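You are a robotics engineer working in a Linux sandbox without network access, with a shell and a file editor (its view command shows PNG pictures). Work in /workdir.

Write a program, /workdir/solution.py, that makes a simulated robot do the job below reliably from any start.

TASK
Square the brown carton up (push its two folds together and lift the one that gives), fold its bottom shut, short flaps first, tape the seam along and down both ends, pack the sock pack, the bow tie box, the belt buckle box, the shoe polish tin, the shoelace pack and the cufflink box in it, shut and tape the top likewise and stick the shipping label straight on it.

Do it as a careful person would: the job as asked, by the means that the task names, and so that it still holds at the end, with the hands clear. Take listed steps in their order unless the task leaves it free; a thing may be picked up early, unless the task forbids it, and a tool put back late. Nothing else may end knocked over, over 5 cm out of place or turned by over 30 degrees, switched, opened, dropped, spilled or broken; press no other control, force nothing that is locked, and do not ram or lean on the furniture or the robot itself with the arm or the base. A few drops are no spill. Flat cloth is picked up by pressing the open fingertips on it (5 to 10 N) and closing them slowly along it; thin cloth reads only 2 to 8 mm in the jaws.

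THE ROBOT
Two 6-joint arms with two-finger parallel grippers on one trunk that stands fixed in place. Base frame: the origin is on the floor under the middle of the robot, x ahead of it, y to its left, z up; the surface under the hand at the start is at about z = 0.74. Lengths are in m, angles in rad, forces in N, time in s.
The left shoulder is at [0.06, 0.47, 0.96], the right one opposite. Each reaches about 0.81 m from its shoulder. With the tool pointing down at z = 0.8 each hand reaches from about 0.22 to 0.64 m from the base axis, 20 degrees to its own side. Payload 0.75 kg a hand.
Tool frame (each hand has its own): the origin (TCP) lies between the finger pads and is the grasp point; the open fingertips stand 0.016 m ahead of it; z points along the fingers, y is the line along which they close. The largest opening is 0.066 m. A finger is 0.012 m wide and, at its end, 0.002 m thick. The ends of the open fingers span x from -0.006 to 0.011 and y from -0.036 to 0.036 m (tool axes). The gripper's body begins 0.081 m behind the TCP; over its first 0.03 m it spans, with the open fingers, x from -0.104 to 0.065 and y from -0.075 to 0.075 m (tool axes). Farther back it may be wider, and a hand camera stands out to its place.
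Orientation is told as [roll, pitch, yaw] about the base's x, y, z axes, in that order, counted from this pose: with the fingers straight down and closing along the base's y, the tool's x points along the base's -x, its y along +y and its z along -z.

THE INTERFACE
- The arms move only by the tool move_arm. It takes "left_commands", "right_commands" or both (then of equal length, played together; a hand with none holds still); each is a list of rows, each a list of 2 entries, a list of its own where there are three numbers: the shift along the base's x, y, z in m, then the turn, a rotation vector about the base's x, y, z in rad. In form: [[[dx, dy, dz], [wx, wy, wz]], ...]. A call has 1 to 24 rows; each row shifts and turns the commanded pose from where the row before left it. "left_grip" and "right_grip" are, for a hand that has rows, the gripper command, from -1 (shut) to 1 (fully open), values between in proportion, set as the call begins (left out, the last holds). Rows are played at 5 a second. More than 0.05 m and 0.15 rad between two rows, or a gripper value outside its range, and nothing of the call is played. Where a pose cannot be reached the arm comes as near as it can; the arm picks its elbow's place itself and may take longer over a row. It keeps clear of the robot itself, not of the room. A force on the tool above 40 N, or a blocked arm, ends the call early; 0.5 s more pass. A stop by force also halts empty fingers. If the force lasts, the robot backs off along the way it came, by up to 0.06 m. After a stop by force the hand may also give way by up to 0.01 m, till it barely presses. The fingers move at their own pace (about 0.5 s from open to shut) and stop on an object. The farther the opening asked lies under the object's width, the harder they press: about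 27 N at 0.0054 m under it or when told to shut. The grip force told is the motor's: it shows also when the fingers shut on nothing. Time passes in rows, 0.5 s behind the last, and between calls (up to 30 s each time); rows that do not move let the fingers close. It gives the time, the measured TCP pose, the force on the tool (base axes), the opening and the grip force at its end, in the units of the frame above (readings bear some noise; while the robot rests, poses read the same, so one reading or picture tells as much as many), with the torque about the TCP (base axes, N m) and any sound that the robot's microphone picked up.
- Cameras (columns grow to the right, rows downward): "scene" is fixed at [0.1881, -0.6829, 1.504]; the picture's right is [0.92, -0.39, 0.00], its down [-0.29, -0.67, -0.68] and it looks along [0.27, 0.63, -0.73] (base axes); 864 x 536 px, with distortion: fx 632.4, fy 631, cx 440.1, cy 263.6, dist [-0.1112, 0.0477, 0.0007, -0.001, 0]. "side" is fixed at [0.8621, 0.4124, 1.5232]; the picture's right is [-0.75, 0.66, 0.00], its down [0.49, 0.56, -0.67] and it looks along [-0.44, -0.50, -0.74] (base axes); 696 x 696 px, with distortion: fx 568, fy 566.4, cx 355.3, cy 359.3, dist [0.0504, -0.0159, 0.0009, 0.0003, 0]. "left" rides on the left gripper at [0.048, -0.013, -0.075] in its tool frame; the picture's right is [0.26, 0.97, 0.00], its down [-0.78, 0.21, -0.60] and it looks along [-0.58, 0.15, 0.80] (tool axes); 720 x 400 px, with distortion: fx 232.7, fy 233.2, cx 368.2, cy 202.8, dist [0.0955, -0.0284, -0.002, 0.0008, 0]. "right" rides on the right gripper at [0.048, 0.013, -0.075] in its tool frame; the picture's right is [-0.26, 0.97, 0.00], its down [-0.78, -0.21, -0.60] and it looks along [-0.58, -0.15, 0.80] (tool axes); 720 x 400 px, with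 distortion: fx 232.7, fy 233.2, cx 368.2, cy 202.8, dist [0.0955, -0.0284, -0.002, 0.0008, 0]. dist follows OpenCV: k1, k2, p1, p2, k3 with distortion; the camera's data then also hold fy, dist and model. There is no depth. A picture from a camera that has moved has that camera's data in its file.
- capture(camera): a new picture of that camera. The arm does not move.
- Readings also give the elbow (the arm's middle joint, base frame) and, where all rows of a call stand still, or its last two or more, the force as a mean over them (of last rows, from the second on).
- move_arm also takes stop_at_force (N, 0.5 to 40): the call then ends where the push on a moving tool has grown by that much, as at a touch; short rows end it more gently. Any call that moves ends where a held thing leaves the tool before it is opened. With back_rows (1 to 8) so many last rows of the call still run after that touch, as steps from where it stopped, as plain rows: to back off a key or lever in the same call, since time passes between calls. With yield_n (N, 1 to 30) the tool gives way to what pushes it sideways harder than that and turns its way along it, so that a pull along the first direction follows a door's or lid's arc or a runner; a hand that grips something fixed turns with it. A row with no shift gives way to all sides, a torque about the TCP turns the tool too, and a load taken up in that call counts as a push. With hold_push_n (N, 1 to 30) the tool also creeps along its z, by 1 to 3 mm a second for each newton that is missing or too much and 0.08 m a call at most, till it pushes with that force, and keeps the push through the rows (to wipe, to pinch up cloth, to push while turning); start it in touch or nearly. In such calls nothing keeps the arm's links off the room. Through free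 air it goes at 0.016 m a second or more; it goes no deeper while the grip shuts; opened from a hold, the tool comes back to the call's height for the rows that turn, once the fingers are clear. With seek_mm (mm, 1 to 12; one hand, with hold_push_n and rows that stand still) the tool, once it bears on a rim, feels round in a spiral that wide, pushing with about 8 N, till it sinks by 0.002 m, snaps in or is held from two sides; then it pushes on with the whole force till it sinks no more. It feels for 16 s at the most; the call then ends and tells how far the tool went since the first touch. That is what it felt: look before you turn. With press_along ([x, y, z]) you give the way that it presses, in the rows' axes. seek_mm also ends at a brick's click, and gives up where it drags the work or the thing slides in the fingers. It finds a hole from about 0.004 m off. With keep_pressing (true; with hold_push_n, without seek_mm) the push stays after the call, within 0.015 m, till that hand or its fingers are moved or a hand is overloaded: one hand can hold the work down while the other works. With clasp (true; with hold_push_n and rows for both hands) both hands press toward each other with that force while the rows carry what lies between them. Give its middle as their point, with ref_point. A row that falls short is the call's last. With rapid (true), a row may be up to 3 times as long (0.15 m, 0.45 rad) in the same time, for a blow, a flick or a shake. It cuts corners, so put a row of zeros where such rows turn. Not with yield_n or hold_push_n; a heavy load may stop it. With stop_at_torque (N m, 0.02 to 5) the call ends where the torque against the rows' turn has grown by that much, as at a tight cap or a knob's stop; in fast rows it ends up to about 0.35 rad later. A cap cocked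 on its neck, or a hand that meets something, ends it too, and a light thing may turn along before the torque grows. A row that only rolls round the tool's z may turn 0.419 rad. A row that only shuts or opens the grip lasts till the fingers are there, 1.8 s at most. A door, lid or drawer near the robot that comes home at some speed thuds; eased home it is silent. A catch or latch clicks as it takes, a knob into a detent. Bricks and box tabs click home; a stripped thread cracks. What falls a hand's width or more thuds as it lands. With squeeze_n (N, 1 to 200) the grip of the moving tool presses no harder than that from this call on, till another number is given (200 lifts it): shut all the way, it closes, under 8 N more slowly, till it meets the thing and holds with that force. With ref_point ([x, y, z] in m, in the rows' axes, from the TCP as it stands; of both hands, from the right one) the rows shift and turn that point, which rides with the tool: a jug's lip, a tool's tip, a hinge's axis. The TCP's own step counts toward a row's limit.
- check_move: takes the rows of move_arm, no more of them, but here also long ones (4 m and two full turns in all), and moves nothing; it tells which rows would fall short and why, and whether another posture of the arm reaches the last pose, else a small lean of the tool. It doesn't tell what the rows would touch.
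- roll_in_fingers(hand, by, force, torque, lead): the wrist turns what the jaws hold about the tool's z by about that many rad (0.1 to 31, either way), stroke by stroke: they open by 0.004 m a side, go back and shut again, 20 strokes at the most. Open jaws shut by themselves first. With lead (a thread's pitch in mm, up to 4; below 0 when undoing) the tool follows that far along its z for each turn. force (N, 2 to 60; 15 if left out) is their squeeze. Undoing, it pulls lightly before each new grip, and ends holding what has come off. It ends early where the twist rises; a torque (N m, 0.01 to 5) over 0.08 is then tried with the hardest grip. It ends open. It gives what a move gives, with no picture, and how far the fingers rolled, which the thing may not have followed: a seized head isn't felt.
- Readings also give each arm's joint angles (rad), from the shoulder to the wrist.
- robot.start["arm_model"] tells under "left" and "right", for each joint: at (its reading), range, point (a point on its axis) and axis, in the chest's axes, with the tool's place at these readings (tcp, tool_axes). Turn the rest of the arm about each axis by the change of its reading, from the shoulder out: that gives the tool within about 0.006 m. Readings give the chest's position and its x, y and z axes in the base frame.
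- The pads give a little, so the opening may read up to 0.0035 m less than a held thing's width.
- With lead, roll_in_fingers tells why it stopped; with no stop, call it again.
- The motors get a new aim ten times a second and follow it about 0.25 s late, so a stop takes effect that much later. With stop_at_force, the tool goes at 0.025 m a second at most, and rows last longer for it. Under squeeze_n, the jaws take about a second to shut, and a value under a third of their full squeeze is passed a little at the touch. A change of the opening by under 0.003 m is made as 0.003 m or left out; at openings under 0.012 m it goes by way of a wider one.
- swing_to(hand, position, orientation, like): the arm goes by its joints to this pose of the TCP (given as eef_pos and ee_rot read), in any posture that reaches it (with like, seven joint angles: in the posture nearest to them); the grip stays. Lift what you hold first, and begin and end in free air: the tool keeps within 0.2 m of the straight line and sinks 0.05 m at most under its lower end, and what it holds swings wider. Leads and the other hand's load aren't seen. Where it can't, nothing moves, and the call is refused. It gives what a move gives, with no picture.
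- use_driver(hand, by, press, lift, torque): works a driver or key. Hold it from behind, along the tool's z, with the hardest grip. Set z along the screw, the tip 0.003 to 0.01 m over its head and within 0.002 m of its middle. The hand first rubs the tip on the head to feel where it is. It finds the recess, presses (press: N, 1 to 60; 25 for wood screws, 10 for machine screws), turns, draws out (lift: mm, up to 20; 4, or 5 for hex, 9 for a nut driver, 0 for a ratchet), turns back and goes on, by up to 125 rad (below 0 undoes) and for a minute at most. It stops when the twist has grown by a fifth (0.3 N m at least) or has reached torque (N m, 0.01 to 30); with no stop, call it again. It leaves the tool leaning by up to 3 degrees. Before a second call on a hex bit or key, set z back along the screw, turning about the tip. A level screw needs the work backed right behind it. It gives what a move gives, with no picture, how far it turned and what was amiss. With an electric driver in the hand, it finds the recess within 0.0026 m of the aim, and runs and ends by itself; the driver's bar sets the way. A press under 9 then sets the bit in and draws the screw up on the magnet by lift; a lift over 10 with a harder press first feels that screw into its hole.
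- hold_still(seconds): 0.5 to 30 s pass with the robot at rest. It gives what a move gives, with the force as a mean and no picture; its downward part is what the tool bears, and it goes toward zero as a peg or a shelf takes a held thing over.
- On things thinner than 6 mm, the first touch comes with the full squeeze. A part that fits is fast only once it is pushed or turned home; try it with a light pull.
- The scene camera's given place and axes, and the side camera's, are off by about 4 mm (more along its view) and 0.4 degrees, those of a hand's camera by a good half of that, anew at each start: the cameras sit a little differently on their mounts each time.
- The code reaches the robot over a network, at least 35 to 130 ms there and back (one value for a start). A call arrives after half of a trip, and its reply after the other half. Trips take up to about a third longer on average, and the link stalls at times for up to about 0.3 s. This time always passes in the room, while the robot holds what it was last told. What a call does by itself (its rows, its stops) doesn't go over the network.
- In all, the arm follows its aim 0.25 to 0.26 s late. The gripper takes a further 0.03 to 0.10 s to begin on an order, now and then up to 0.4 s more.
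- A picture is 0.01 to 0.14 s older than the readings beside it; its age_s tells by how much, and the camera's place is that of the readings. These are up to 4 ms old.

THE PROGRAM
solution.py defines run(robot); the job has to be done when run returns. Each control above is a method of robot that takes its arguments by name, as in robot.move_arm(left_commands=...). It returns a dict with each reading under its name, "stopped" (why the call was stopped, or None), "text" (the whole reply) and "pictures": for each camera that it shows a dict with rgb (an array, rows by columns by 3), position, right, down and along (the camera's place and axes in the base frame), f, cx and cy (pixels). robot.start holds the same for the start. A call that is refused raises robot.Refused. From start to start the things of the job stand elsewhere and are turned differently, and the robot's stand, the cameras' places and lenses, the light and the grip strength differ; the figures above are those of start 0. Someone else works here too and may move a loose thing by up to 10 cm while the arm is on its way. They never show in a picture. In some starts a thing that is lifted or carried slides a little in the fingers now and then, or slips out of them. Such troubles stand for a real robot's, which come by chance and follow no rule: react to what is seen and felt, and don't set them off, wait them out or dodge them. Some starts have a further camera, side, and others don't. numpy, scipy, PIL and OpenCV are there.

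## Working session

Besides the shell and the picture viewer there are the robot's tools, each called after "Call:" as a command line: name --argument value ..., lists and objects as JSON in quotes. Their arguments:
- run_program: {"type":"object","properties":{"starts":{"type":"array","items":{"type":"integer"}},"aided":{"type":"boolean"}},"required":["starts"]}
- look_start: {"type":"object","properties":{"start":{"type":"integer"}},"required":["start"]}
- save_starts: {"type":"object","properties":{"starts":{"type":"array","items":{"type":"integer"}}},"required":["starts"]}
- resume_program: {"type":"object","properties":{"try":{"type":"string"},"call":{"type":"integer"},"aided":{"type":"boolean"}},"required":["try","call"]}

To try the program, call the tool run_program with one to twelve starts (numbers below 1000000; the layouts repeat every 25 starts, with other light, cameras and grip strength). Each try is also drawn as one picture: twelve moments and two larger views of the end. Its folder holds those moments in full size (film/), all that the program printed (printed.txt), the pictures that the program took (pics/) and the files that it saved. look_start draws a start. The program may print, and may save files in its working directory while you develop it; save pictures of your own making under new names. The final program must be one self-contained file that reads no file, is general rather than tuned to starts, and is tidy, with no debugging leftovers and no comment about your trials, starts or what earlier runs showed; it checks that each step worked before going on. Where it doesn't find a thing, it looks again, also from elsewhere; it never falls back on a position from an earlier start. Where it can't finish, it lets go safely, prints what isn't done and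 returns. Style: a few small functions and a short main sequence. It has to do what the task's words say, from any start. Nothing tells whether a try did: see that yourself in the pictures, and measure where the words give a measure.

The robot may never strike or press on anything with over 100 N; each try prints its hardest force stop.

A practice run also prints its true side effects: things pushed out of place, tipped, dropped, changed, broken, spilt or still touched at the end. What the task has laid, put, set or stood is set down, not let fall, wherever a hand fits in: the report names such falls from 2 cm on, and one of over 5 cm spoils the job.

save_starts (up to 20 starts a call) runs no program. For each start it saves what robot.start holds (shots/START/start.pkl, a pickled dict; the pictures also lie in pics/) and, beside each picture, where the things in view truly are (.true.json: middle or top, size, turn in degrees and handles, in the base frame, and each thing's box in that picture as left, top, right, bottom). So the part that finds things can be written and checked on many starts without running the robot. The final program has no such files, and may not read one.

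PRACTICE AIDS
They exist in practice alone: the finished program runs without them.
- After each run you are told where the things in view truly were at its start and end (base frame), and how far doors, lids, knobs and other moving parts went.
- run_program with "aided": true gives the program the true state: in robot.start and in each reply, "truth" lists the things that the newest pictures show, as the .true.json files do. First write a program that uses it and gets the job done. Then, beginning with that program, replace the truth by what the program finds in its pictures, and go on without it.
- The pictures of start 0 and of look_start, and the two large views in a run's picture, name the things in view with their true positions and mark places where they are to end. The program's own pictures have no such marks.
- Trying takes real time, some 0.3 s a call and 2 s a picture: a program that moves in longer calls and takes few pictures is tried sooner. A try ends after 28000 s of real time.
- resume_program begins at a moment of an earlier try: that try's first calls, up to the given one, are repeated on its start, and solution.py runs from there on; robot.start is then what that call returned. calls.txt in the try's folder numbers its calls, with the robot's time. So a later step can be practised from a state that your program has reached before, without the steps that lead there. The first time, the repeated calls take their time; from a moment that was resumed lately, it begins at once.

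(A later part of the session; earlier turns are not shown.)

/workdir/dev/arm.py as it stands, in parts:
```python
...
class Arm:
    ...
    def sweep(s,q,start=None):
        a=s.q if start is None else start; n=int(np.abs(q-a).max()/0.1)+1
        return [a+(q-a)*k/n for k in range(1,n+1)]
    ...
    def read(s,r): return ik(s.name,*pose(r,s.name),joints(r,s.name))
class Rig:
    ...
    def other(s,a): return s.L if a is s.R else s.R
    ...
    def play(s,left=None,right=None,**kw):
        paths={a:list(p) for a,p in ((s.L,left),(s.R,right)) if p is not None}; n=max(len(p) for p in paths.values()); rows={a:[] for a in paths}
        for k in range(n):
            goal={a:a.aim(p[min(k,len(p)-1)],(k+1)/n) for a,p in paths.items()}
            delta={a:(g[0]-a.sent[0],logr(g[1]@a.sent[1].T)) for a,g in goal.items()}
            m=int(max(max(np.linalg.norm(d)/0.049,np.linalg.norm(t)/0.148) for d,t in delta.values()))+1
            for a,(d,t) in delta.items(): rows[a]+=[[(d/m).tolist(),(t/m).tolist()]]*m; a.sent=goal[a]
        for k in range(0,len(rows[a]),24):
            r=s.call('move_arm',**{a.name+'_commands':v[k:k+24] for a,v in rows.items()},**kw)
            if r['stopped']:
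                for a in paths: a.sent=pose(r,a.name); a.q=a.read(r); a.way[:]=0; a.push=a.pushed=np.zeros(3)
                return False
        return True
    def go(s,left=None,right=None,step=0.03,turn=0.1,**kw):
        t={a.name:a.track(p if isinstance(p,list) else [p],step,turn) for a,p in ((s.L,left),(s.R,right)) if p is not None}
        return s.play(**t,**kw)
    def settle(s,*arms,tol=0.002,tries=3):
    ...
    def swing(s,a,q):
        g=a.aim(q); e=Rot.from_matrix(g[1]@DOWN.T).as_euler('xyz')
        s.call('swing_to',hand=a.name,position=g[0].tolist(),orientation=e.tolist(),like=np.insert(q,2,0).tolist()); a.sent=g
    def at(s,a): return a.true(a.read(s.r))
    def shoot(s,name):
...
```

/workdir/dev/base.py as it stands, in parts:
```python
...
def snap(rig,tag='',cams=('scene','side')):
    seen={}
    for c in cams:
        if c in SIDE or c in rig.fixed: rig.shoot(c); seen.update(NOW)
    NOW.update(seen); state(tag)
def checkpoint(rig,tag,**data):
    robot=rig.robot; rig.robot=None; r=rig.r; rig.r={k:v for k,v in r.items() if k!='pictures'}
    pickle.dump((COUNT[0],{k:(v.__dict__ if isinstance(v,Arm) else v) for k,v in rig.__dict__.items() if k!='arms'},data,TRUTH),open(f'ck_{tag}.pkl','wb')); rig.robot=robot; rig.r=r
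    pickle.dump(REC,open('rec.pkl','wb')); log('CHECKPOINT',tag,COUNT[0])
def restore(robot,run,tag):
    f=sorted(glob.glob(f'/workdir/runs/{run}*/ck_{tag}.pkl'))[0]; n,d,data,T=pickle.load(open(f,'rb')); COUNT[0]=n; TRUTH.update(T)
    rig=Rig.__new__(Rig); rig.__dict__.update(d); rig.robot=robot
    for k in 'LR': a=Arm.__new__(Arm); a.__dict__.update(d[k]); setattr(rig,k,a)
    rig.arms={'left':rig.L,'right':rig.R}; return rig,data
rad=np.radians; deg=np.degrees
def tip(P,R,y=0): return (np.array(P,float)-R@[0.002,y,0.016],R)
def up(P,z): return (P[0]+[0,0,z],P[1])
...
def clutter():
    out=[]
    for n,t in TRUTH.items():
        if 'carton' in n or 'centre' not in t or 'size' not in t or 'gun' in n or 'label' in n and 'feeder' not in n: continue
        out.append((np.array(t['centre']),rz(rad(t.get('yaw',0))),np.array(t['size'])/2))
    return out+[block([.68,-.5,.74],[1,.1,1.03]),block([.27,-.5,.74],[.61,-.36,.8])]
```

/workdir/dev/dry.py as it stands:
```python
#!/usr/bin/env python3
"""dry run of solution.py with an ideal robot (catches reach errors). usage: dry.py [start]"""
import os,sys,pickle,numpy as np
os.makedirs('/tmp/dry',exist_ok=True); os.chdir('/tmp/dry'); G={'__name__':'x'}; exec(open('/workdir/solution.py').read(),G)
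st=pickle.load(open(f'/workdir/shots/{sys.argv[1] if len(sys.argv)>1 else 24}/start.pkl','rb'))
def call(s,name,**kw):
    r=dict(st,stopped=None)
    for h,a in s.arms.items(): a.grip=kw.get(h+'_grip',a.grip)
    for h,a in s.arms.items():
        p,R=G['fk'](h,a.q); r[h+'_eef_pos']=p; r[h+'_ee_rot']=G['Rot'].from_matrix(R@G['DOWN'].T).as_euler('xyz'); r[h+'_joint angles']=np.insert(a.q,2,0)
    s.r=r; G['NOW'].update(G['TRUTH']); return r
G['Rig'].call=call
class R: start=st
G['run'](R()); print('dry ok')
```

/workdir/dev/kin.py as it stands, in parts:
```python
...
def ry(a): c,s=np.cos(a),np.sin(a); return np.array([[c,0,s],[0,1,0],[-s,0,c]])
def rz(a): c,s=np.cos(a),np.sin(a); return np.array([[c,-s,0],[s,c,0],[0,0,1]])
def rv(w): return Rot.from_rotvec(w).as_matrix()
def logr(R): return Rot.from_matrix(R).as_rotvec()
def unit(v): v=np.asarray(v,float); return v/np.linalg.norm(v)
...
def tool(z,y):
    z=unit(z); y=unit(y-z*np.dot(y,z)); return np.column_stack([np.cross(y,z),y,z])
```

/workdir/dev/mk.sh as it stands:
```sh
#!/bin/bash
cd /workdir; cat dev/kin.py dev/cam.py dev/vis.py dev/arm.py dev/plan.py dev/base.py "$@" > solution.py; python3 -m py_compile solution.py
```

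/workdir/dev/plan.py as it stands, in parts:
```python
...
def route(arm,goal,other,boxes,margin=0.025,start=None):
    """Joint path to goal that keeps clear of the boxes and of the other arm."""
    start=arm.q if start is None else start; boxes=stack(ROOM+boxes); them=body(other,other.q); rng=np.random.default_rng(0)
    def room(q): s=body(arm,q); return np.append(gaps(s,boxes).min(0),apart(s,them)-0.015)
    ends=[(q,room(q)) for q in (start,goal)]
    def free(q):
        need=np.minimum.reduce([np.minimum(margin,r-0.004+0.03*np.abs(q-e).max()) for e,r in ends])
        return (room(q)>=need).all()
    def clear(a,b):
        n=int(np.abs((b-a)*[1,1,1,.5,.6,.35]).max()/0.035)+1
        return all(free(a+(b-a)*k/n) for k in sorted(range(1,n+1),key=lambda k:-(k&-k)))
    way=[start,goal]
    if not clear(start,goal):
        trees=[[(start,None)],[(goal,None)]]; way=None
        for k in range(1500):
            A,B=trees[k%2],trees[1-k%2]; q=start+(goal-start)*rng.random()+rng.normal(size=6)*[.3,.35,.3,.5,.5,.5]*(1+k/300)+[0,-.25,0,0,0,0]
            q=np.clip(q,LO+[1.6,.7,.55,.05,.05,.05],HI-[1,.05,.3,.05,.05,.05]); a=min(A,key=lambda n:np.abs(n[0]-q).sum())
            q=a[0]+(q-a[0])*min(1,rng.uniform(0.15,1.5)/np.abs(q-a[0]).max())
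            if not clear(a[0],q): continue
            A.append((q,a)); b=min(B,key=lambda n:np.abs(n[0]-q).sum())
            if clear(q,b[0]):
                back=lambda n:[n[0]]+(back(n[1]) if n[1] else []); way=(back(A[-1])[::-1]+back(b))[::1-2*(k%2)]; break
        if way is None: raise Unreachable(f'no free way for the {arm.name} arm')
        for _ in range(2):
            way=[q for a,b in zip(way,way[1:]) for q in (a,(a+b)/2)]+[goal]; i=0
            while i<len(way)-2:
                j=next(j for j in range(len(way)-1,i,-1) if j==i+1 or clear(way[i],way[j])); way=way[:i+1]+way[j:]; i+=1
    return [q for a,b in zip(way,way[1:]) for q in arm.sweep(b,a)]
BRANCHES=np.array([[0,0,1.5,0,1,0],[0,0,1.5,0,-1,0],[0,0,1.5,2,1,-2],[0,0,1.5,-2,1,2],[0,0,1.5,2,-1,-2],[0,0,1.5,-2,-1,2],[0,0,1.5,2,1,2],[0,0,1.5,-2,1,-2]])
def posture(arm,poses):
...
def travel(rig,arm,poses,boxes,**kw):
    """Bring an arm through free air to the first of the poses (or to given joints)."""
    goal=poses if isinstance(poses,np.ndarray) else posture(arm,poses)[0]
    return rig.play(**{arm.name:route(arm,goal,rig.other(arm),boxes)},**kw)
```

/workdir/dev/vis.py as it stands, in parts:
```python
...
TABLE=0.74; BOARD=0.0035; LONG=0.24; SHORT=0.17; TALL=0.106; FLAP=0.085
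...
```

```bash
cd /workdir
cat > dev/cl.py <<'E'
def hull(p,K,x=0.138): return (p,K,np.array([x,0.124,0.089]))
def clasp_pose(p,K,side,tau,at=(0,0.02),gap=0):
    """side +1: the wall at +y of the carton's frame K"""
    z=np.array([np.sin(tau),-side*np.cos(tau),0]); x=np.array([np.cos(tau),side*np.sin(tau),0]); M=K@np.column_stack([x,np.cross(z,x),z])
    return tip(p+K@[at[0],side*(0.1235+gap+0.006*abs(np.sin(tau))),at[1]],M)
def glide(frames,step=0.02,turn=0.08):
    out=[frames[0]]
    for a,b in zip(frames,frames[1:]):
        d=b[0]-a[0]; t=logr(b[1]@a[1].T); n=int(max(np.linalg.norm(d)/step,np.linalg.norm(t)/turn))+1
        out+=[(a[0]+d*k/n,rv(t*k/n)@a[1]) for k in range(1,n+1)]
    return out
E
cat > dev/e11.py <<'E'
def run(robot):
    rig,d=restore(robot,'027','tube'); L,R=rig.L,rig.R; p=np.array([0.428,-0.048,0.8285]); K=rz(rad(2)); tau=rad(27); obs=clutter()+[hull(p,K)]
    goal=np.array([0.41,-0.08,0.878]); K1=ry(np.pi/2)
    way=glide([(p,K),(p+[0,0,0.05],K),(np.array([.42,-.06,.925]),K@ry(0.6)),(np.array([.41,-.08,.925]),K@ry(1.2)),(goal+[0,0,0.02],K1),(goal,K1)])
    for a,s in((R,-1),(L,1)):
        travel(rig,a,[clasp_pose(p,K,s,tau,gap=0.03)]+[clasp_pose(*w,s,tau) for w in way],obs,**{a.name+'_grip':1})
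    rig.go(left=clasp_pose(p,K,1,tau,gap=0.008),right=clasp_pose(p,K,-1,tau,gap=0.008),step=0.01); rig.settle(L,R)
    L.push=K@[0,-10,0]; R.push=-L.push; rig.go(left=clasp_pose(p,K,1,tau),right=clasp_pose(p,K,-1,tau),step=0.002); snap(rig,'clasp')
    for part in (way[1:5],way[5:17],way[17:]):
        rig.go(left=[clasp_pose(*w,1,tau) for w in part],right=[clasp_pose(*w,-1,tau) for w in part],step=1,turn=1); snap(rig,'way')
    L.push=R.push=np.zeros(3); rig.go(left=clasp_pose(goal,K1,1,tau,gap=0.03),right=clasp_pose(goal,K1,-1,tau,gap=0.03),step=0.005); snap(rig,'free'); checkpoint(rig,'stand')
E
dev/mk.sh dev/cl.py dev/e11.py; python3 dev/dry.py 2>&1 | tail -3
```

```text
dry ok
```

Call:
resume_program --try "027_start24" --call 71 --aided true

```text
start 24: the program ran to its end; ended at 167 s after 21 calls; force stops 0; side effects: none; picture: runs/028_start24/film.png
truly, at the start (base frame, m): brown carton middle [0.43, -0.035, 0.742], turned -90.0 degrees; sock pack middle [0.289, 0.184, 0.759], turned 62.0 degrees; brown carton inside top [0.383, -0.035, 0.828], turned -90.0 degrees; bow tie box middle [0.507, 0.162, 0.753], turned 92.0 degrees; belt buckle box middle [0.39, 0.277, 0.752], turned -87.0 degrees; shoe polish tin middle [0.467, 0.264, 0.751], turned 97.0 degrees; shoelace pack middle [0.601, 0.116, 0.75], turned -1.0 degrees; cufflink box middle [0.305, 0.275, 0.755], turned -95.0 degrees; shipping label middle [0.59, 0.225, 0.815], turned -90.0 degrees; small sail middle [0.355, 0.381, 0.779], turned -90.0 degrees; small sail middle [0.355, 0.436, 0.779], turned -90.0 degrees; topmast middle [0.49, 0.355, 0.783], turned -70.0 degrees; brown carton front bottom flap middle [0.334, -0.035, 0.742], turned to 0.0 degrees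 (shut 90.0, open 0.0); brown carton back bottom flap middle [0.334, -0.205, 0.752], turned to 0.0 degrees (shut 90.0, open 0.0); brown carton left bottom flap middle [0.338, 0.0, 0.749], turned to 0.0 degrees (shut 90.0, open 0.0); brown carton back wall middle [0.43, -0.205, 0.752], turned to 178.0 degrees (shut 90.0, open 0.0)
truly, at the end (base frame, m): brown carton middle [0.334, 0.04, 0.742], turned -97.0 degrees; sock pack middle [0.286, 0.217, 0.759], turned 66.0 degrees; bow tie box middle [0.515, 0.167, 0.753], turned 101.0 degrees; belt buckle box middle [0.39, 0.277, 0.752], turned -87.0 degrees; shoe polish tin middle [0.467, 0.264, 0.751], turned 97.0 degrees; shoelace pack middle [0.603, 0.117, 0.75], turned -2.0 degrees; cufflink box middle [0.306, 0.284, 0.755], turned -107.0 degrees; shipping label middle [0.59, 0.225, 0.815], turned -90.0 degrees; brown carton left top flap middle [0.435, 0.097, 0.812], turned to 0.1 degrees (shut 90.0, open 0.0); brown carton left wall middle [0.343, 0.109, 0.812], turned to 51.9 degrees (shut 90.0, open 0.0); brown carton right top flap middle [0.403, -0.145, 0.809], turned to -1.4 degrees (shut 90.0, open 0.0); brown carton front top flap middle [0.43, 0.028, 0.742], turned to 1.0 degrees (shut 90.0, open 0.0); brown carton back top flap middle [0.416, -0.076, 0.878], turned to 1.3 degrees (shut 90.0, open 0.0); brown carton right wall middle [0.311, -0.132, 0.809], turned to 51.9 degrees (shut 90.0, open 0.0); brown carton back wall middle [0.32, -0.064, 0.879], turned to 128.1 degrees (shut 90.0, open 0.0); brown carton left bottom flap middle [0.251, 0.121, 0.812], turned to 0.0 degrees (shut 90.0, open 0.0)
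truly, parts that move: brown carton front bottom flap turns from 90 (shut) to 0 (open) degrees: 0 at the start, 0 to 0.1 on the way, 0.1 at the end; brown carton back bottom flap turns from 90 (shut) to 0 (open) degrees: 0 at the start, 0 to 0.1 on the way, 0.1 at the end; brown carton left bottom flap turns from 90 (shut) to 0 (open) degrees: 0 at the start, 0 to 0 on the way, 0 at the end; brown carton back wall turns from 90 (shut) to 0 (open) degrees: 178 at the start, 45 to 178 on the way, 128.1 at the end; brown carton left wall turns from 90 (shut) to 0 (open) degrees: 90.2 at the start, 50.3 to 135 on the way, 51.9 at the end; brown carton left top flap turns from 90 (shut) to 0 (open) degrees: 0 at the start, 0 to 0.1 on the way, 0.1 at the end; brown carton right wall turns from 90 (shut) to 0 (open) degrees: 90.2 at the start, 50.3 to 135 on the way, 51.9 at the end; brown carton back top flap turns from 90 (shut) to 0 (open) degrees: 0 at the start, 0 to 1.4 on the way, 1.3 at the end
```

```bash
cd /workdir; W=140 dev/lg | tail -18; python3 dev/mont.py 0 side 0.8 3 200,180,696,620
```

```text
77 l at [0.414 0.1 0.848] err [ 0 0 -1] rot [ 6 1 -5] F [-5.3,2.4,6.3] w 0.0658 q [ 0.63 0.75 2.12 -0.44 -1.27 -1.47]
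77 r at [ 0.424 -0.197 0.849] err [ 0 -1 0] rot [-3 4 -5] F [3.8,0.0,-8.7] w 0.066 q [ 0.36 0.71 2.26 -0.84 -1.45 -1.45]
78 l at [0.414 0.09 0.849] err [ 0 -1 0] rot [ 2 -1 -2] F [-5.1,13.7,3.2] w 0.066 q [ 0.66 0.75 2.1 -0.41 -1.26 -1.47]
78 r at [ 0.426 -0.189 0.851] err [ 2 -1 3] rot [ 3 4 -16] F [-3.1,-13.1,3.0] w 0.0659 q [ 0.38 0.71 2.25 -0.81 -1.44 -1.45]
 ## 80 clasp ([0.432,-0.048,0.743],-87.0,0) inside None | wall 89.7 89.7 | bot . -0 0 0 | top . 0 . 0 | gun None
81 l at [0.412 0.091 0.904] err [-2 1 -1] rot [ 1 4 -1] F [5.2,4.1,-8.7] w 0.0656 q [ 0.66 0.54 2.16 -0.44 -1.09 -1.33]
81 r at [ 0.42 -0.188 0.904] err [-4 1 -1] rot [ 5 10 -3] F [4.3,-6.2,-8.6] w 0.0659 q [ 0.39 0.49 2.32 -0.85 -1.3 -1.26]
 ## 83 way ([0.419,-0.048,0.796],-88.0,5) inside [0.379,-0.049,0.886] | wall 90.2 90.2 | bot . -0 0 0 | top . 0 . 0 | gun None
84 l at [0.404 0.053 0.944] err [-16 -15 0] rot [ -1 -2 -44] F [-8.6,5.6,1.9] w 0.0658 q [ 0.67 0.36 1.94 -1.19 -0.59 0.19]
84 r at [ 0.415 -0.193 0.945] err [-15 18 1] rot [ 5 4 45] F [-7.3,-0.9,1.0] w 0.066 q [ 0.33 0.22 2.17 -1.53 -0.95 0.18]
 ## 86 way ([0.334,0.002,0.742],-101.0,0) inside [0.288,0.011,0.828] | wall 73.2 73.2 | bot . 0 0.1 . | top . 0.1 0 0 | gun None
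87 l at [0.414 0.043 0.892] err [-16 -17 5] rot [-15 0 -39] F [1.2,-2.1,4.5] w 0.0658 q [ 0.59 0.59 1.69 -1.6 -0.83 1. ]
87 r at [ 0.42 -0.208 0.889] err [-10 12 2] rot [12 4 20] F [2.7,-3.2,2.8] w 0.0659 q [ 0.26 0.42 2.02 -1.78 -1.08 0.79]
 ## 89 way ([0.334,0.039,0.742],-98.0,0) inside None | wall 50.3 50.3 | bot . 0 0.1 . | top . 0.1 1.4 -1.4 | gun None
90 l at [0.431 0.093 0.885] err [ 1 4 -2] rot [ 9 -5 -5] F [9.7,-4.5,-5.2] w 0.0658 q [ 0.48 0.55 1.77 -1.64 -0.87 0.95]
90 r at [ 0.426 -0.248 0.888] err [-4 1 1] rot [3 0 2] F [5.5,1.6,-4.2] w 0.066 q [ 0.15 0.41 2.05 -1.84 -1.13 0.77]
 ## 92 free ([0.334,0.04,0.742],-97.0,0) inside None | wall 51.9 51.9 | bot . 0 . . | top . 0.1 1.3 -1.4 | gun ([0.439,-0.443,0.769],5.0,0,[
CHECKPOINT stand 92
/workdir/runs/028_start24 6
```

View /workdir/v/m.png

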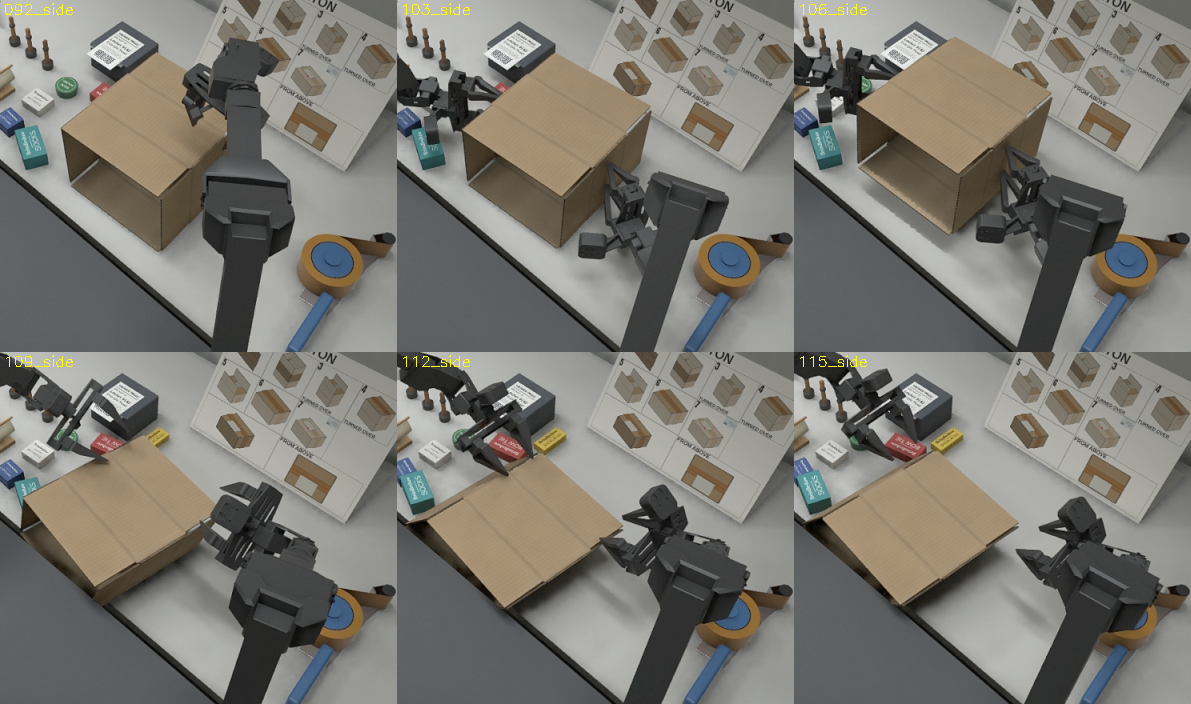

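```bash
cd /workdir; cat >> dev/cl.py <<'E'
TIPS=np.array([[x,y,0.016] for x in (-0.004,0.007) for y in (-0.002,0.002)])
def poke(P,n,M):
    """Pose in which the shut fingertips, turned as M, touch the point P of a face with the outward normal n."""
    c=M@[0.0015,0,0.016]; return P-c-n*((TIPS@M.T-c)@n).min(),M
def prod(p,K,side,u,roll,gap=0,down=rad(28),fwd=rad(15)):
    n=side*K[:,1]; f=np.cross(K[:,1],[0,0,1.]); z=unit(-n+np.tan(fwd)*f-np.tan(down)*np.array([0,0,1.]))
    return poke(p+K@[u,0,0]+n*(0.1235+gap),n,tool(z,np.cross([0,0,1.],z))@rz(-side*roll/np.dot(z,-n)))
E
cat > dev/e11.py <<'E'
def run(robot):
    rig,d=restore(robot,'027','tube'); L,R=rig.L,rig.R; p=np.array([0.430,-0.048,0.8285]); K=rz(rad(2)); obs=clutter()+[hull(p,K)]; u=-0.025
    goal=np.array([0.41,-0.08,0.878]); way=[]
    for f in np.linspace(0,1,19):
        a=f*np.pi/2; c=p+(goal-p)*f; c[2]=TABLE+0.0885*np.cos(a)+0.138*np.sin(a)+0.012*min(f*10,(1-f)*10,1); way.append((c,rz(rad(2)*(1-f))@ry(a),a))
    H=lambda w,s,gap=0:prod(w[0],w[1],s,u,w[2],gap)
    for a,s in((R,-1),(L,1)):
        travel(rig,a,[H(way[0],s,0.03)]+[H(w,s) for w in way],obs,**{a.name+'_grip':-1})
    rig.go(left=H(way[0],1,0.008),right=H(way[0],-1,0.008),step=0.01); rig.settle(L,R)
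    L.push=K@[0,-10,0]; R.push=-L.push; rig.go(left=H(way[0],1),right=H(way[0],-1),step=0.002); snap(rig,'clasp')
    for part in (way[1:5],way[5:11],way[11:17],way[17:]):
        rig.go(left=[H(w,1) for w in part],right=[H(w,-1) for w in part],step=1,turn=1); snap(rig,deg(part[-1][2]))
    L.push=R.push=np.zeros(3); rig.go(left=H(way[-1],1,0.03),right=H(way[-1],-1,0.03),step=0.005); snap(rig,'free'); checkpoint(rig,'stand')
E
dev/mk.sh dev/cl.py dev/e11.py; python3 dev/dry.py 2>&1 | tail -3
```

```text
dry ok
```

Call:
resume_program --try "027_start24" --call 71 --aided true

```text
start 24: the program ran to its end; ended at 161 s after 23 calls; force stops 0; side effects: prize carton back is still touched; picture: runs/029_start24/film.png
truly, at the start (base frame, m): brown carton middle [0.43, -0.035, 0.742], turned -90.0 degrees; sock pack middle [0.289, 0.184, 0.759], turned 62.0 degrees; brown carton inside top [0.383, -0.035, 0.828], turned -90.0 degrees; bow tie box middle [0.507, 0.162, 0.753], turned 92.0 degrees; belt buckle box middle [0.39, 0.277, 0.752], turned -87.0 degrees; shoe polish tin middle [0.467, 0.264, 0.751], turned 97.0 degrees; shoelace pack middle [0.601, 0.116, 0.75], turned -1.0 degrees; cufflink box middle [0.305, 0.275, 0.755], turned -95.0 degrees; shipping label middle [0.59, 0.225, 0.815], turned -90.0 degrees; small sail middle [0.355, 0.381, 0.779], turned -90.0 degrees; small sail middle [0.355, 0.436, 0.779], turned -90.0 degrees; topmast middle [0.49, 0.355, 0.783], turned -70.0 degrees; brown carton front bottom flap middle [0.334, -0.035, 0.742], turned to 0.0 degrees (shut 90.0, open 0.0); brown carton back bottom flap middle [0.334, -0.205, 0.752], turned to 0.0 degrees (shut 90.0, open 0.0); brown carton left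 bottom flap middle [0.338, 0.0, 0.749], turned to 0.0 degrees (shut 90.0, open 0.0); brown carton back wall middle [0.43, -0.205, 0.752], turned to 178.0 degrees (shut 90.0, open 0.0)
truly, at the end (base frame, m): brown carton middle [0.428, -0.053, 0.742], turned -89.0 degrees; sock pack middle [0.289, 0.184, 0.759], turned 62.0 degrees; bow tie box middle [0.507, 0.163, 0.753], turned 92.0 degrees; belt buckle box middle [0.39, 0.277, 0.752], turned -87.0 degrees; shoe polish tin middle [0.467, 0.264, 0.751], turned 97.0 degrees; shoelace pack middle [0.603, 0.117, 0.75], turned -2.0 degrees; cufflink box middle [0.305, 0.275, 0.755], turned -95.0 degrees; shipping label middle [0.59, 0.225, 0.815], turned -90.0 degrees; brown carton left wall middle [0.425, 0.086, 0.826], turned to 102.1 degrees (shut 90.0, open 0.0); brown carton back wall middle [0.428, -0.017, 0.912], turned to 77.9 degrees (shut 90.0, open 0.0); brown carton left bottom flap middle [0.333, 0.084, 0.826], turned to -0.0 degrees (shut 90.0, open 0.0); brown carton right wall middle [0.431, -0.157, 0.827], turned to 102.1 degrees (shut 90.0, open 0.0); brown carton back bottom flap middle [0.331, -0.02, 0.912], turned to 0.0 degrees (shut 90.0, open 0.0); brown carton right bottom flap middle [0.338, -0.159, 0.827], turned to 0.0 degrees (shut 90.0, open 0.0); brown carton left top flap middle [0.518, 0.089, 0.826], turned to 0.0 degrees (shut 90.0, open 0.0); brown carton back top flap middle [0.524, -0.015, 0.912], turned to 0.0 degrees (shut 90.0, open 0.0)
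truly, parts that move: brown carton front bottom flap turns from 90 (shut) to 0 (open) degrees: 0 at the start, 0 to 0.1 on the way, 0.1 at the end; brown carton back bottom flap turns from 90 (shut) to 0 (open) degrees: 0 at the start, 0 to 0 on the way, 0 at the end; brown carton left bottom flap turns from 90 (shut) to 0 (open) degrees: 0 at the start, 0 to 0 on the way, -0 at the end; brown carton back wall turns from 90 (shut) to 0 (open) degrees: 178 at the start, 77.9 to 178 on the way, 77.9 at the end; brown carton right wall turns from 90 (shut) to 0 (open) degrees: 93.6 at the start, 86.5 to 102.1 on the way, 102.1 at the end; brown carton back top flap turns from 90 (shut) to 0 (open) degrees: 0 at the start, 0 to 0 on the way, 0 at the end; brown carton right bottom flap turns from 90 (shut) to 0 (open) degrees: 0 at the start, 0 to 0 on the way, 0 at the end; brown carton right top flap turns from 90 (shut) to 0 (open) degrees: 0 at the start, 0 to 0 on the way, 0 at the end
```

```bash
cd /workdir; W=120 dev/lg | tail -21; python3 dev/mont.py 0 side 0.6 4 200,180,696,620 1:
```

```text
76 l at [0.396 0.098 0.837] err [ 0 -1 0] rot [ 0 -1 -3] F [-6.3,2.9,4.3] w 0.0 q [ 0.6 0.53 2.08 -0.98 -0.69 0.48]
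76 r at [ 0.406 -0.197 0.837] err [-1 0 -1] rot [-5 -4 6] F [5.8,1.3,-7.1] w 0.0 q [ 0.35 0.47 2.22 -1.33 -0.9 0.48]
77 l at [0.396 0.09 0.838] err [-1 0 1] rot [-3 4 1] F [-6.6,15.8,4.6] w 0.0 q [ 0.62 0.53 2.07 -0.96 -0.67 0.49]
77 r at [ 0.407 -0.188 0.838] err [1 1 1] rot [ 2 -2 0] F [-4.5,-10.7,2.0] w 0.0 q [ 0.37 0.47 2.21 -1.31 -0.89 0.49]
 ## 79 clasp ([0.428,-0.052,0.742],-88.0,0) inside None | wall 93.5 93.5 | bot . -0 0 0 | top . 0 . 0 | gun None
80 l at [0.394 0.085 0.899] err [-1 2 -1] rot [ 3 -8 -6] F [-1.0,10.3,-6.4] w 0.0 q [ 0.63 0.37 2.05 -1.16 -0.58 1.14]
80 r at [ 0.398 -0.194 0.902] err [-4 1 3] rot [ -3 -11 11] F [6.2,-5.0,-5.7] w 0.0 q [ 0.37 0.25 2.25 -1.46 -0.85 1.12]
 ## 82 20.0 ([0.427,-0.054,0.742],-88.0,0) inside None | wall 90.4 90.4 | bot . -0 0 0 | top . 0 . 0 | gun None
83 l at [0.381 0.058 0.946] err [-17 -14 4] rot [ -9 -13 -49] F [0.3,-0.3,-6.4] w 0.0 q [ 0.69 0.29 1.98 -1.35 -0.54 1.9
83 r at [ 0.389 -0.19 0.947] err [-13 14 5] rot [ 3 -12 49] F [-0.6,0.7,-6.2] w 0.0 q [ 0.38 0.12 2.23 -1.6 -0.85 1.92]
 ## 85 50.0 ([0.427,-0.054,0.742],-88.0,0) inside None | wall 88.1 88.1 | bot . -0 0 0 | top . 0 . 0 | gun None
86 l at [0.387 0.048 0.939] err [-18 -15 4] rot [-13 -6 -51] F [-6.9,6.1,2.1] w 0.0 q [ 0.69 0.34 1.93 -1.36 -0.56 2.6 ]
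86 r at [ 0.392 -0.201 0.936] err [-14 15 1] rot [ 3 -2 50] F [-0.1,1.4,3.0] w 0.0 q [ 0.35 0.15 2.25 -1.59 -0.87 2.49]
 ## 88 80.0 ([0.427,-0.054,0.742],-88.0,0) inside None | wall 88.1 88.1 | bot . -0 0 0 | top . 0 . 0 | gun None
89 l at [0.389 0.041 0.924] err [-19 -19 14] rot [-32 -22 -55] F [-7.8,4.7,6.5] w 0.0 q [ 0.7 0.39 1.92 -1.26 -0.58 2.69
89 r at [ 0.394 -0.208 0.912] err [-13 13 2] rot [ 5 -2 49] F [1.0,-0.4,1.9] w 0.0 q [ 0.33 0.21 2.27 -1.53 -0.88 2.58]
 ## 91 90.0 ([0.427,-0.054,0.742],-88.0,0) inside None | wall 86.5 86.5 | bot . -0 0 0 | top . 0 . 0 | gun None
92 l at [0.405 0.089 0.92 ] err [-2 -2 10] rot [-18 -21 -18] F [4.6,-4.2,1.6] w 0.0 q [ 0.59 0.35 2. -1.29 -0.63 2.66]
92 r at [ 0.405 -0.251 0.911] err [-3 0 1] rot [ -9 -13 14] F [5.1,1.5,-5.5] w 0.0 q [ 0.2 0.19 2.29 -1.61 -0.93 2.57]
 ## 94 free ([0.428,-0.053,0.742],-89.0,0) inside None | wall 102.1 102.1 | bot . -0 0 0 | top . 0 0 . | gun None
CHECKPOINT stand 94
/workdir/runs/029_start24 6
```

View /workdir/v/m.png

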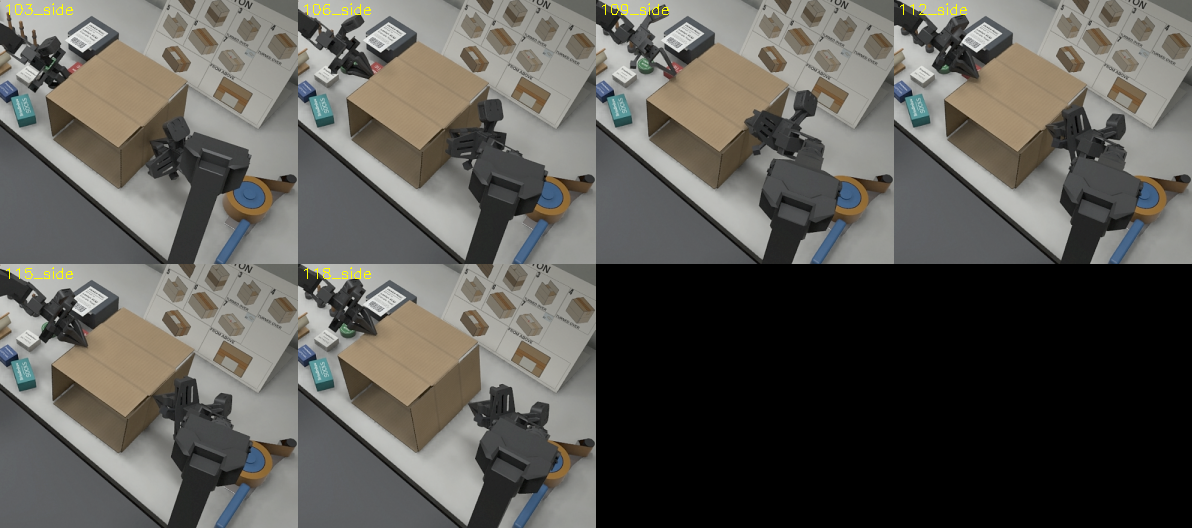

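```bash
cd /workdir; cat > dev/e12.py <<'E'
def run(robot):
    rig,d=restore(robot,'027','tube'); L,R=rig.L,rig.R; p=np.array([0.430,-0.048,0.8285]); K=rz(rad(2)); obs=clutter()+[hull(p,K)]
    first=True
    for down,fwd,roll,F,grip in ((28,15,0,10,-1),(28,15,0,20,-1),(28,0,0,10,-1),(10,0,0,10,-1),(28,0,0,10,-0.8),(10,20,0,10,-1)):
        H=lambda s,gap=0,z=0:up(prod(p,K,s,0,rad(roll),gap,rad(down),rad(fwd)),z)
        if first:
            for a,s in((R,-1),(L,1)): travel(rig,a,[H(s,0.03),H(s)],obs,**{a.name+'_grip':-1})
        first=False
        rig.go(left=H(1,0.008),right=H(-1,0.008),step=0.01,left_grip=grip,right_grip=grip); rig.settle(L,R)
        L.push=K@[0,-F,0]; R.push=-L.push; rig.go(left=H(1),right=H(-1),step=0.002)
        rig.go(left=H(1,0,0.02),right=H(-1,0,0.02),step=0.004); snap(rig,(down,fwd,F,grip),['side']); rig.call('hold_still',seconds=3); snap(rig,'3s',['side'])
        rig.go(left=H(1),right=H(-1),step=0.005); L.push=R.push=np.zeros(3); rig.go(left=H(1,0.01),right=H(-1,0.01),step=0.005)
E
dev/mk.sh dev/cl.py dev/e12.py; python3 dev/dry.py 2>&1 | tail -3
```

```text
dry ok
```

Call:
resume_program --try "027_start24" --call 71 --aided true

```text
start 24: the program ran to its end; ended at 229 s after 69 calls; force stops 0; side effects: none; picture: runs/030_start24/film.png
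truly, at the start (base frame, m): brown carton middle [0.43, -0.035, 0.742], turned -90.0 degrees; sock pack middle [0.289, 0.184, 0.759], turned 62.0 degrees; brown carton inside top [0.383, -0.035, 0.828], turned -90.0 degrees; bow tie box middle [0.507, 0.162, 0.753], turned 92.0 degrees; belt buckle box middle [0.39, 0.277, 0.752], turned -87.0 degrees; shoe polish tin middle [0.467, 0.264, 0.751], turned 97.0 degrees; shoelace pack middle [0.601, 0.116, 0.75], turned -1.0 degrees; cufflink box middle [0.305, 0.275, 0.755], turned -95.0 degrees; shipping label middle [0.59, 0.225, 0.815], turned -90.0 degrees; small sail middle [0.355, 0.381, 0.779], turned -90.0 degrees; small sail middle [0.355, 0.436, 0.779], turned -90.0 degrees; topmast middle [0.49, 0.355, 0.783], turned -70.0 degrees; brown carton front bottom flap middle [0.334, -0.035, 0.742], turned to 0.0 degrees (shut 90.0, open 0.0); brown carton back bottom flap middle [0.334, -0.205, 0.752], turned to 0.0 degrees (shut 90.0, open 0.0); brown carton left bottom flap middle [0.338, 0.0, 0.749], turned to 0.0 degrees (shut 90.0, open 0.0); brown carton back wall middle [0.43, -0.205, 0.752], turned to 178.0 degrees (shut 90.0, open 0.0)
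truly, at the end (base frame, m): brown carton middle [0.425, -0.025, 0.742], turned -89.0 degrees; sock pack middle [0.289, 0.184, 0.759], turned 62.0 degrees; bow tie box middle [0.507, 0.163, 0.753], turned 92.0 degrees; belt buckle box middle [0.39, 0.277, 0.752], turned -87.0 degrees; shoe polish tin middle [0.467, 0.264, 0.751], turned 97.0 degrees; shoelace pack middle [0.603, 0.117, 0.75], turned -2.0 degrees; cufflink box middle [0.305, 0.275, 0.755], turned -95.0 degrees; shipping label middle [0.59, 0.225, 0.815], turned -90.0 degrees; brown carton right wall middle [0.427, -0.142, 0.829], turned to 93.6 degrees (shut 90.0, open 0.0); brown carton right top flap middle [0.519, -0.141, 0.828], turned to 0.0 degrees (shut 90.0, open 0.0); brown carton right bottom flap middle [0.334, -0.143, 0.828], turned to 0.0 degrees (shut 90.0, open 0.0); label feeder middle [0.616, 0.225, 0.777], turned -90.0 degrees; topmast middle [0.49, 0.355, 0.783], turned -70.0 degrees; topmast middle [0.49, 0.415, 0.783], turned -80.0 degrees; brown carton back wall middle [0.425, -0.014, 0.915], turned to 86.4 degrees (shut 90.0, open 0.0); brown carton left top flap middle [0.516, 0.103, 0.828], turned to 0.0 degrees (shut 90.0, open 0.0)
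truly, parts that move: brown carton front bottom flap turns from 90 (shut) to 0 (open) degrees: 0 at the start, 0 to 0.1 on the way, 0.1 at the end; brown carton back bottom flap turns from 90 (shut) to 0 (open) degrees: 0 at the start, 0 to 0 on the way, 0 at the end; brown carton left bottom flap turns from 90 (shut) to 0 (open) degrees: 0 at the start, 0 to 0 on the way, -0 at the end; brown carton back wall turns from 90 (shut) to 0 (open) degrees: 178 at the start, 81.2 to 178 on the way, 86.4 at the end; brown carton right wall turns from 90 (shut) to 0 (open) degrees: 93.6 at the start, 93.6 to 98.8 on the way, 93.6 at the end; brown carton back top flap turns from 90 (shut) to 0 (open) degrees: 0 at the start, 0 to 0 on the way, 0 at the end; brown carton right bottom flap turns from 90 (shut) to 0 (open) degrees: 0 at the start, 0 to 0 on the way, 0 at the end; brown carton right top flap turns from 90 (shut) to 0 (open) degrees: 0 at the start, 0 to 0 on the way, 0 at the end
```

```bash
cd /workdir; W=110 dev/lg | grep -B2 -A3 '## [0-9]* (' | grep -v 3s | cut -c1-105 | grep -v '^--' | awk 'NR%5!=4 && NR%5!=0'
```

```text
80 l at [0.492 0.219 0.931] err [ 70 128 73] rot [289 -59 610] F [4.8,-3.0,-4.4] w 0.0 q [ 0.52 0.19 2.06
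80 r at [ 0.419 -0.171 0.862] err [-13 17 5] rot [ 8 -16 54] F [5.8,2.3,-6.6] w 0.0 q [ 0.39 0.45 2.12 -1
 ## 81 (28,15,10,-1) ([0.427,-0.043,0.742],-88.0,0) inside None | wall 96.3 96.3 | bot . . 0 0 | top . 0 
91 l at [0.45 0.163 0.937] err [29 71 80] rot [182 -92 519] F [4.2,-3.5,-5.9] w 0.0 q [ 0.66 0.17 2.12 -3
91 r at [ 0.405 -0.152 0.864] err [-26 36 6] rot [17 -9 90] F [7.2,2.2,-6.5] w 0.0 q [ 0.45 0.45 2.11 -1.
 ## 92 (28,15,20,-1) ([0.425,-0.026,0.742],-89.0,0) inside None | wall 97.5 97.5 | bot . -0 0 0 | top . 0
102 l at [0.507 0.189 0.936] err [82 97 79] rot [ 109 -109 913] F [3.4,0.1,-6.7] w 0.0 q [ 0.56 0.26 2.02
102 r at [ 0.426 -0.171 0.86 ] err [-9 17 3] rot [ 22 61 -67] F [5.9,1.7,-6.5] w 0.0 q [ 0.35 0.52 1.97 -
 ## 103 (28,0,10,-1) ([0.425,-0.025,0.742],-89.0,0) inside None | wall 93.6 93.6 | bot . . 0 0 | top . 0 
113 l at [0.545 0.205 0.929] err [120 114 76] rot [ 141 93 1075] F [4.1,-3.2,-5.9] w 0.0 q [ 0.51 0.38 2.
113 r at [ 0.426 -0.173 0.846] err [-9 14 -7] rot [-54 16 22] F [6.0,1.8,-7.6] w 0.0 q [ 0.29 0.69 1.92 -
 ## 114 (10,0,10,-1) ([0.425,-0.025,0.742],-89.0,0) inside None | wall 93.6 93.6 | bot . . 0 0 | top . 0 
124 l at [0.544 0.173 0.932] err [119 82 75] rot [ 54 -138 927] F [-0.3,-0.3,-6.1] w 0.006 q [ 0.54 0.38 
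124 r at [ 0.417 -0.171 0.857] err [-18 17 -1] rot [-9 5 60] F [6.6,2.3,-6.2] w 0.006 q [ 0.35 0.53 1.93 
 ## 125 (28,0,10,-0.8) ([0.425,-0.025,0.742],-89.0,0) inside None | wall 93.6 93.6 | bot . . 0 0 | top . 
135 l at [0.581 0.26 0.885] err [162 169 32] rot [ 81 62 1389] F [3.0,-2.4,-6.8] w 0.0 q [ 0.63 0.64 1.8 
135 r at [ 0.42 -0.171 0.855] err [-10 17 2] rot [-8 7 36] F [3.0,1.5,-7.2] w 0.0 q [ 0.38 0.6 2.19 -1.06
 ## 136 (10,20,10,-1) ([0.425,-0.025,0.742],-89.0,0) inside None | wall 93.6 . | bot . . 0 0 | top . 0 . 
```

```bash
cd /workdir; W=190 dev/lg | head -12; head -c 1500 runs/030*/calls.txt | tail -c 300; sed -n '72,75p' runs/030*/calls.txt | cut -c1-300
```

```text
72 r at [ 0.523 -0.226 0.925] err [90 -8 87] rot [-182 -438 -104] F [0.8,1.7,3.2] w 0.0 q [ 0.29 0.34 1.99 -1.4 -0.64 0.38]
73 r at [ 0.433 -0.217 0.834] err [ 0 1 -4] rot [ 0 -2 0] F [0.4,1.2,3.3] w 0.0 q [ 0.27 0.51 2.15 -1.43 -0.93 0.54]
74 l at [0.548 0.308 0.934] err [128 186 97] rot [321 -96 748] F [0.9,-2.3,2.2] w 0.0 q [ 0.3 0.22 2.01 -0.96 0. 0.6 ]
 !! ["left hand out of reach,approached as far as the arm can: row 15 (row 15: the arm can't take that pose from this posture; short by 0.017 m and 0.07 rad)"]
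75 l at [0.552 0.282 0.932] err [131 183 95] rot [309 -71 759] F [-5.1,3.5,3.0] w 0.0 q [ 0.36 0.26 1.96 -1.15 0.05 0.85]
75 r at [ 0.434 -0.195 0.837] err [3 1 0] rot [ 8 -2 -6] F [-5.9,-3.4,2.8] w 0.0 q [ 0.33 0.52 2.12 -1.38 -0.9 0.55]
76 l at [0.523 0.275 0.903] err [102 176 66] rot [357 -31 708] F [6.6,-1.0,-2.0] w 0.0 q [ 0.39 0.26 2.04 -2.15 0.05 1.84]
76 r at [ 0.429 -0.196 0.835] err [-2 -1 -2] rot [1 2 2] F [6.4,2.3,-7.2] w 0.0 q [ 0.33 0.51 2.13 -1.39 -0.9 0.55]
77 l at [0.521 0.261 0.908] err [100 162 71] rot [325 -45 701] F [1.7,-0.7,1.1] w 0.0 q [ 0.42 0.26 2.04 -2.71 0.08 2.43]
77 r at [ 0.432 -0.196 0.838] err [0 0 1] rot [-3 -2 7] F [-1.2,0.2,-5.0] w 0.0 q [ 0.33 0.51 2.12 -1.41 -0.9 0.57]
78 l at [0.517 0.247 0.909] err [ 96 147 71] rot [298 -69 676] F [0.9,-2.2,5.1] w 0.0 q [ 0.45 0.26 2.05 -2.99 0.12 2.71]
79 l at [0.499 0.219 0.906] err [ 77 128 69] rot [293 -55 630] F [8.0,-3.9,-5.5] w 0.0 q [ 0.52 0.26 2.06 -2.87 0.12 2.61]
e
66 113.5 s move_arm
67 115.5 s move_arm
68 115.5 s capture
69 136.1 s hold_still
70 136.1 s capture
71 136.2 s capture
72 141.6 s move_arm
73 143.4 s move_arm
74 147.0 s move_arm
75 148.9 s move_arm
76 150.4 s move_arm
77 151.3 s move_arm
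78 152.0 s move_arm
79 153.6 s move_arm
80 155.4 s move_arm72 141.6 s move_arm
73 143.4 s move_arm
74 147.0 s move_arm
75 148.9 s move_arm
```

```bash
cd /workdir; python3 - <<'E'
s=open('dev/plan.py').read()
s=s.replace("    return [q for a,b in zip(way,way[1:]) for q in arm.sweep(b,a)]\n","    return way[1:]\n").replace('"""Joint path to goal','"""Corners of a joint path to goal')
s=s[:s.index("    return rig.play(**{arm.name:route")]+'''    if kw: rig.play(**{arm.name:[arm.q]*3},**kw)
    return all(rig.slew(arm,q) for q in route(arm,goal,rig.other(arm),boxes))
'''
open('dev/plan.py','w').write(s)
s=open('dev/arm.py').read()
s=s.replace("    def at(s,a)",'''    def slew(s,a,goal):
        """Straight joint move; rows can't pass through the stretched wrist, so the arm swings there."""
        path=a.sweep(goal)
        while path:
            bent=lambda q:abs(q[4])>0.3; n=next((k for k,q in enumerate(path) if not bent(q)),len(path))
            if n and bent(a.q):
                if not s.play(**{a.name:path[:n]}): return False
            else:
                n=min(next((k+1 for k,q in enumerate(path) if bent(q)),len(path)),10); s.swing(a,path[n-1])
            path=path[n:]
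        return True
    def at(s,a)''')
s=s.replace("            if r['stopped']:\n","            if r['stopped'] or 'out of reach' in r['text']:\n")
open('dev/arm.py','w').write(s)
E
dev/mk.sh dev/cl.py dev/e12.py; python3 dev/dry.py 2>&1 | tail -3
```

```text
dry ok
```

Call:
resume_program --try "027_start24" --call 71 --aided true

```text
start 24: the program ran to its end; ended at 229 s after 71 calls; force stops 0; side effects: none; picture: runs/031_start24/film.png
truly, at the start (base frame, m): brown carton middle [0.43, -0.035, 0.742], turned -90.0 degrees; sock pack middle [0.289, 0.184, 0.759], turned 62.0 degrees; brown carton inside top [0.383, -0.035, 0.828], turned -90.0 degrees; bow tie box middle [0.507, 0.162, 0.753], turned 92.0 degrees; belt buckle box middle [0.39, 0.277, 0.752], turned -87.0 degrees; shoe polish tin middle [0.467, 0.264, 0.751], turned 97.0 degrees; shoelace pack middle [0.601, 0.116, 0.75], turned -1.0 degrees; cufflink box middle [0.305, 0.275, 0.755], turned -95.0 degrees; shipping label middle [0.59, 0.225, 0.815], turned -90.0 degrees; small sail middle [0.355, 0.381, 0.779], turned -90.0 degrees; small sail middle [0.355, 0.436, 0.779], turned -90.0 degrees; topmast middle [0.49, 0.355, 0.783], turned -70.0 degrees; brown carton front bottom flap middle [0.334, -0.035, 0.742], turned to 0.0 degrees (shut 90.0, open 0.0); brown carton back bottom flap middle [0.334, -0.205, 0.752], turned to 0.0 degrees (shut 90.0, open 0.0); brown carton left bottom flap middle [0.338, 0.0, 0.749], turned to 0.0 degrees (shut 90.0, open 0.0); brown carton back wall middle [0.43, -0.205, 0.752], turned to 178.0 degrees (shut 90.0, open 0.0)
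truly, at the end (base frame, m): brown carton middle [0.439, -0.033, 0.742], turned -89.0 degrees; sock pack middle [0.289, 0.184, 0.759], turned 62.0 degrees; bow tie box middle [0.512, 0.175, 0.753], turned 92.0 degrees; belt buckle box middle [0.39, 0.277, 0.752], turned -87.0 degrees; shoe polish tin middle [0.467, 0.264, 0.751], turned 97.0 degrees; shoelace pack middle [0.609, 0.134, 0.75], turned -24.0 degrees; cufflink box middle [0.305, 0.275, 0.755], turned -95.0 degrees; shipping label middle [0.59, 0.225, 0.815], turned -90.0 degrees; brown carton right wall middle [0.442, -0.17, 0.827], turned to 79.7 degrees (shut 90.0, open 0.0); brown carton left wall middle [0.437, 0.073, 0.828], turned to 79.7 degrees (shut 90.0, open 0.0); brown carton left bottom flap middle [0.345, 0.072, 0.828], turned to -0.0 degrees (shut 90.0, open 0.0); brown carton right bottom flap middle [0.35, -0.172, 0.827], turned to 0.0 degrees (shut 90.0, open 0.0); brown carton right top flap middle [0.534, -0.169, 0.827], turned to 0.0 degrees (shut 90.0, open 0.0); brown carton left top flap middle [0.53, 0.075, 0.828], turned to 0.0 degrees (shut 90.0, open 0.0); brown carton back wall middle [0.44, -0.064, 0.913], turned to 100.3 degrees (shut 90.0, open 0.0); brown carton back bottom flap middle [0.344, -0.065, 0.913], turned to 0.0 degrees (shut 90.0, open 0.0)
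truly, parts that move: brown carton front bottom flap turns from 90 (shut) to 0 (open) degrees: 0 at the start, 0 to 0.1 on the way, 0.1 at the end; brown carton back bottom flap turns from 90 (shut) to 0 (open) degrees: 0 at the start, 0 to 0 on the way, 0 at the end; brown carton left bottom flap turns from 90 (shut) to 0 (open) degrees: 0 at the start, 0 to 0 on the way, -0 at the end; brown carton back wall turns from 90 (shut) to 0 (open) degrees: 178 at the start, 45 to 178 on the way, 100.3 at the end; brown carton right wall turns from 90 (shut) to 0 (open) degrees: 93.6 at the start, 49.8 to 135 on the way, 79.7 at the end; brown carton back top flap turns from 90 (shut) to 0 (open) degrees: 0 at the start, 0 to 0 on the way, 0 at the end; brown carton right bottom flap turns from 90 (shut) to 0 (open) degrees: 0 at the start, 0 to 0 on the way, 0 at the end; brown carton right top flap turns from 90 (shut) to 0 (open) degrees: 0 at the start, 0 to 0 on the way, 0 at the end
```

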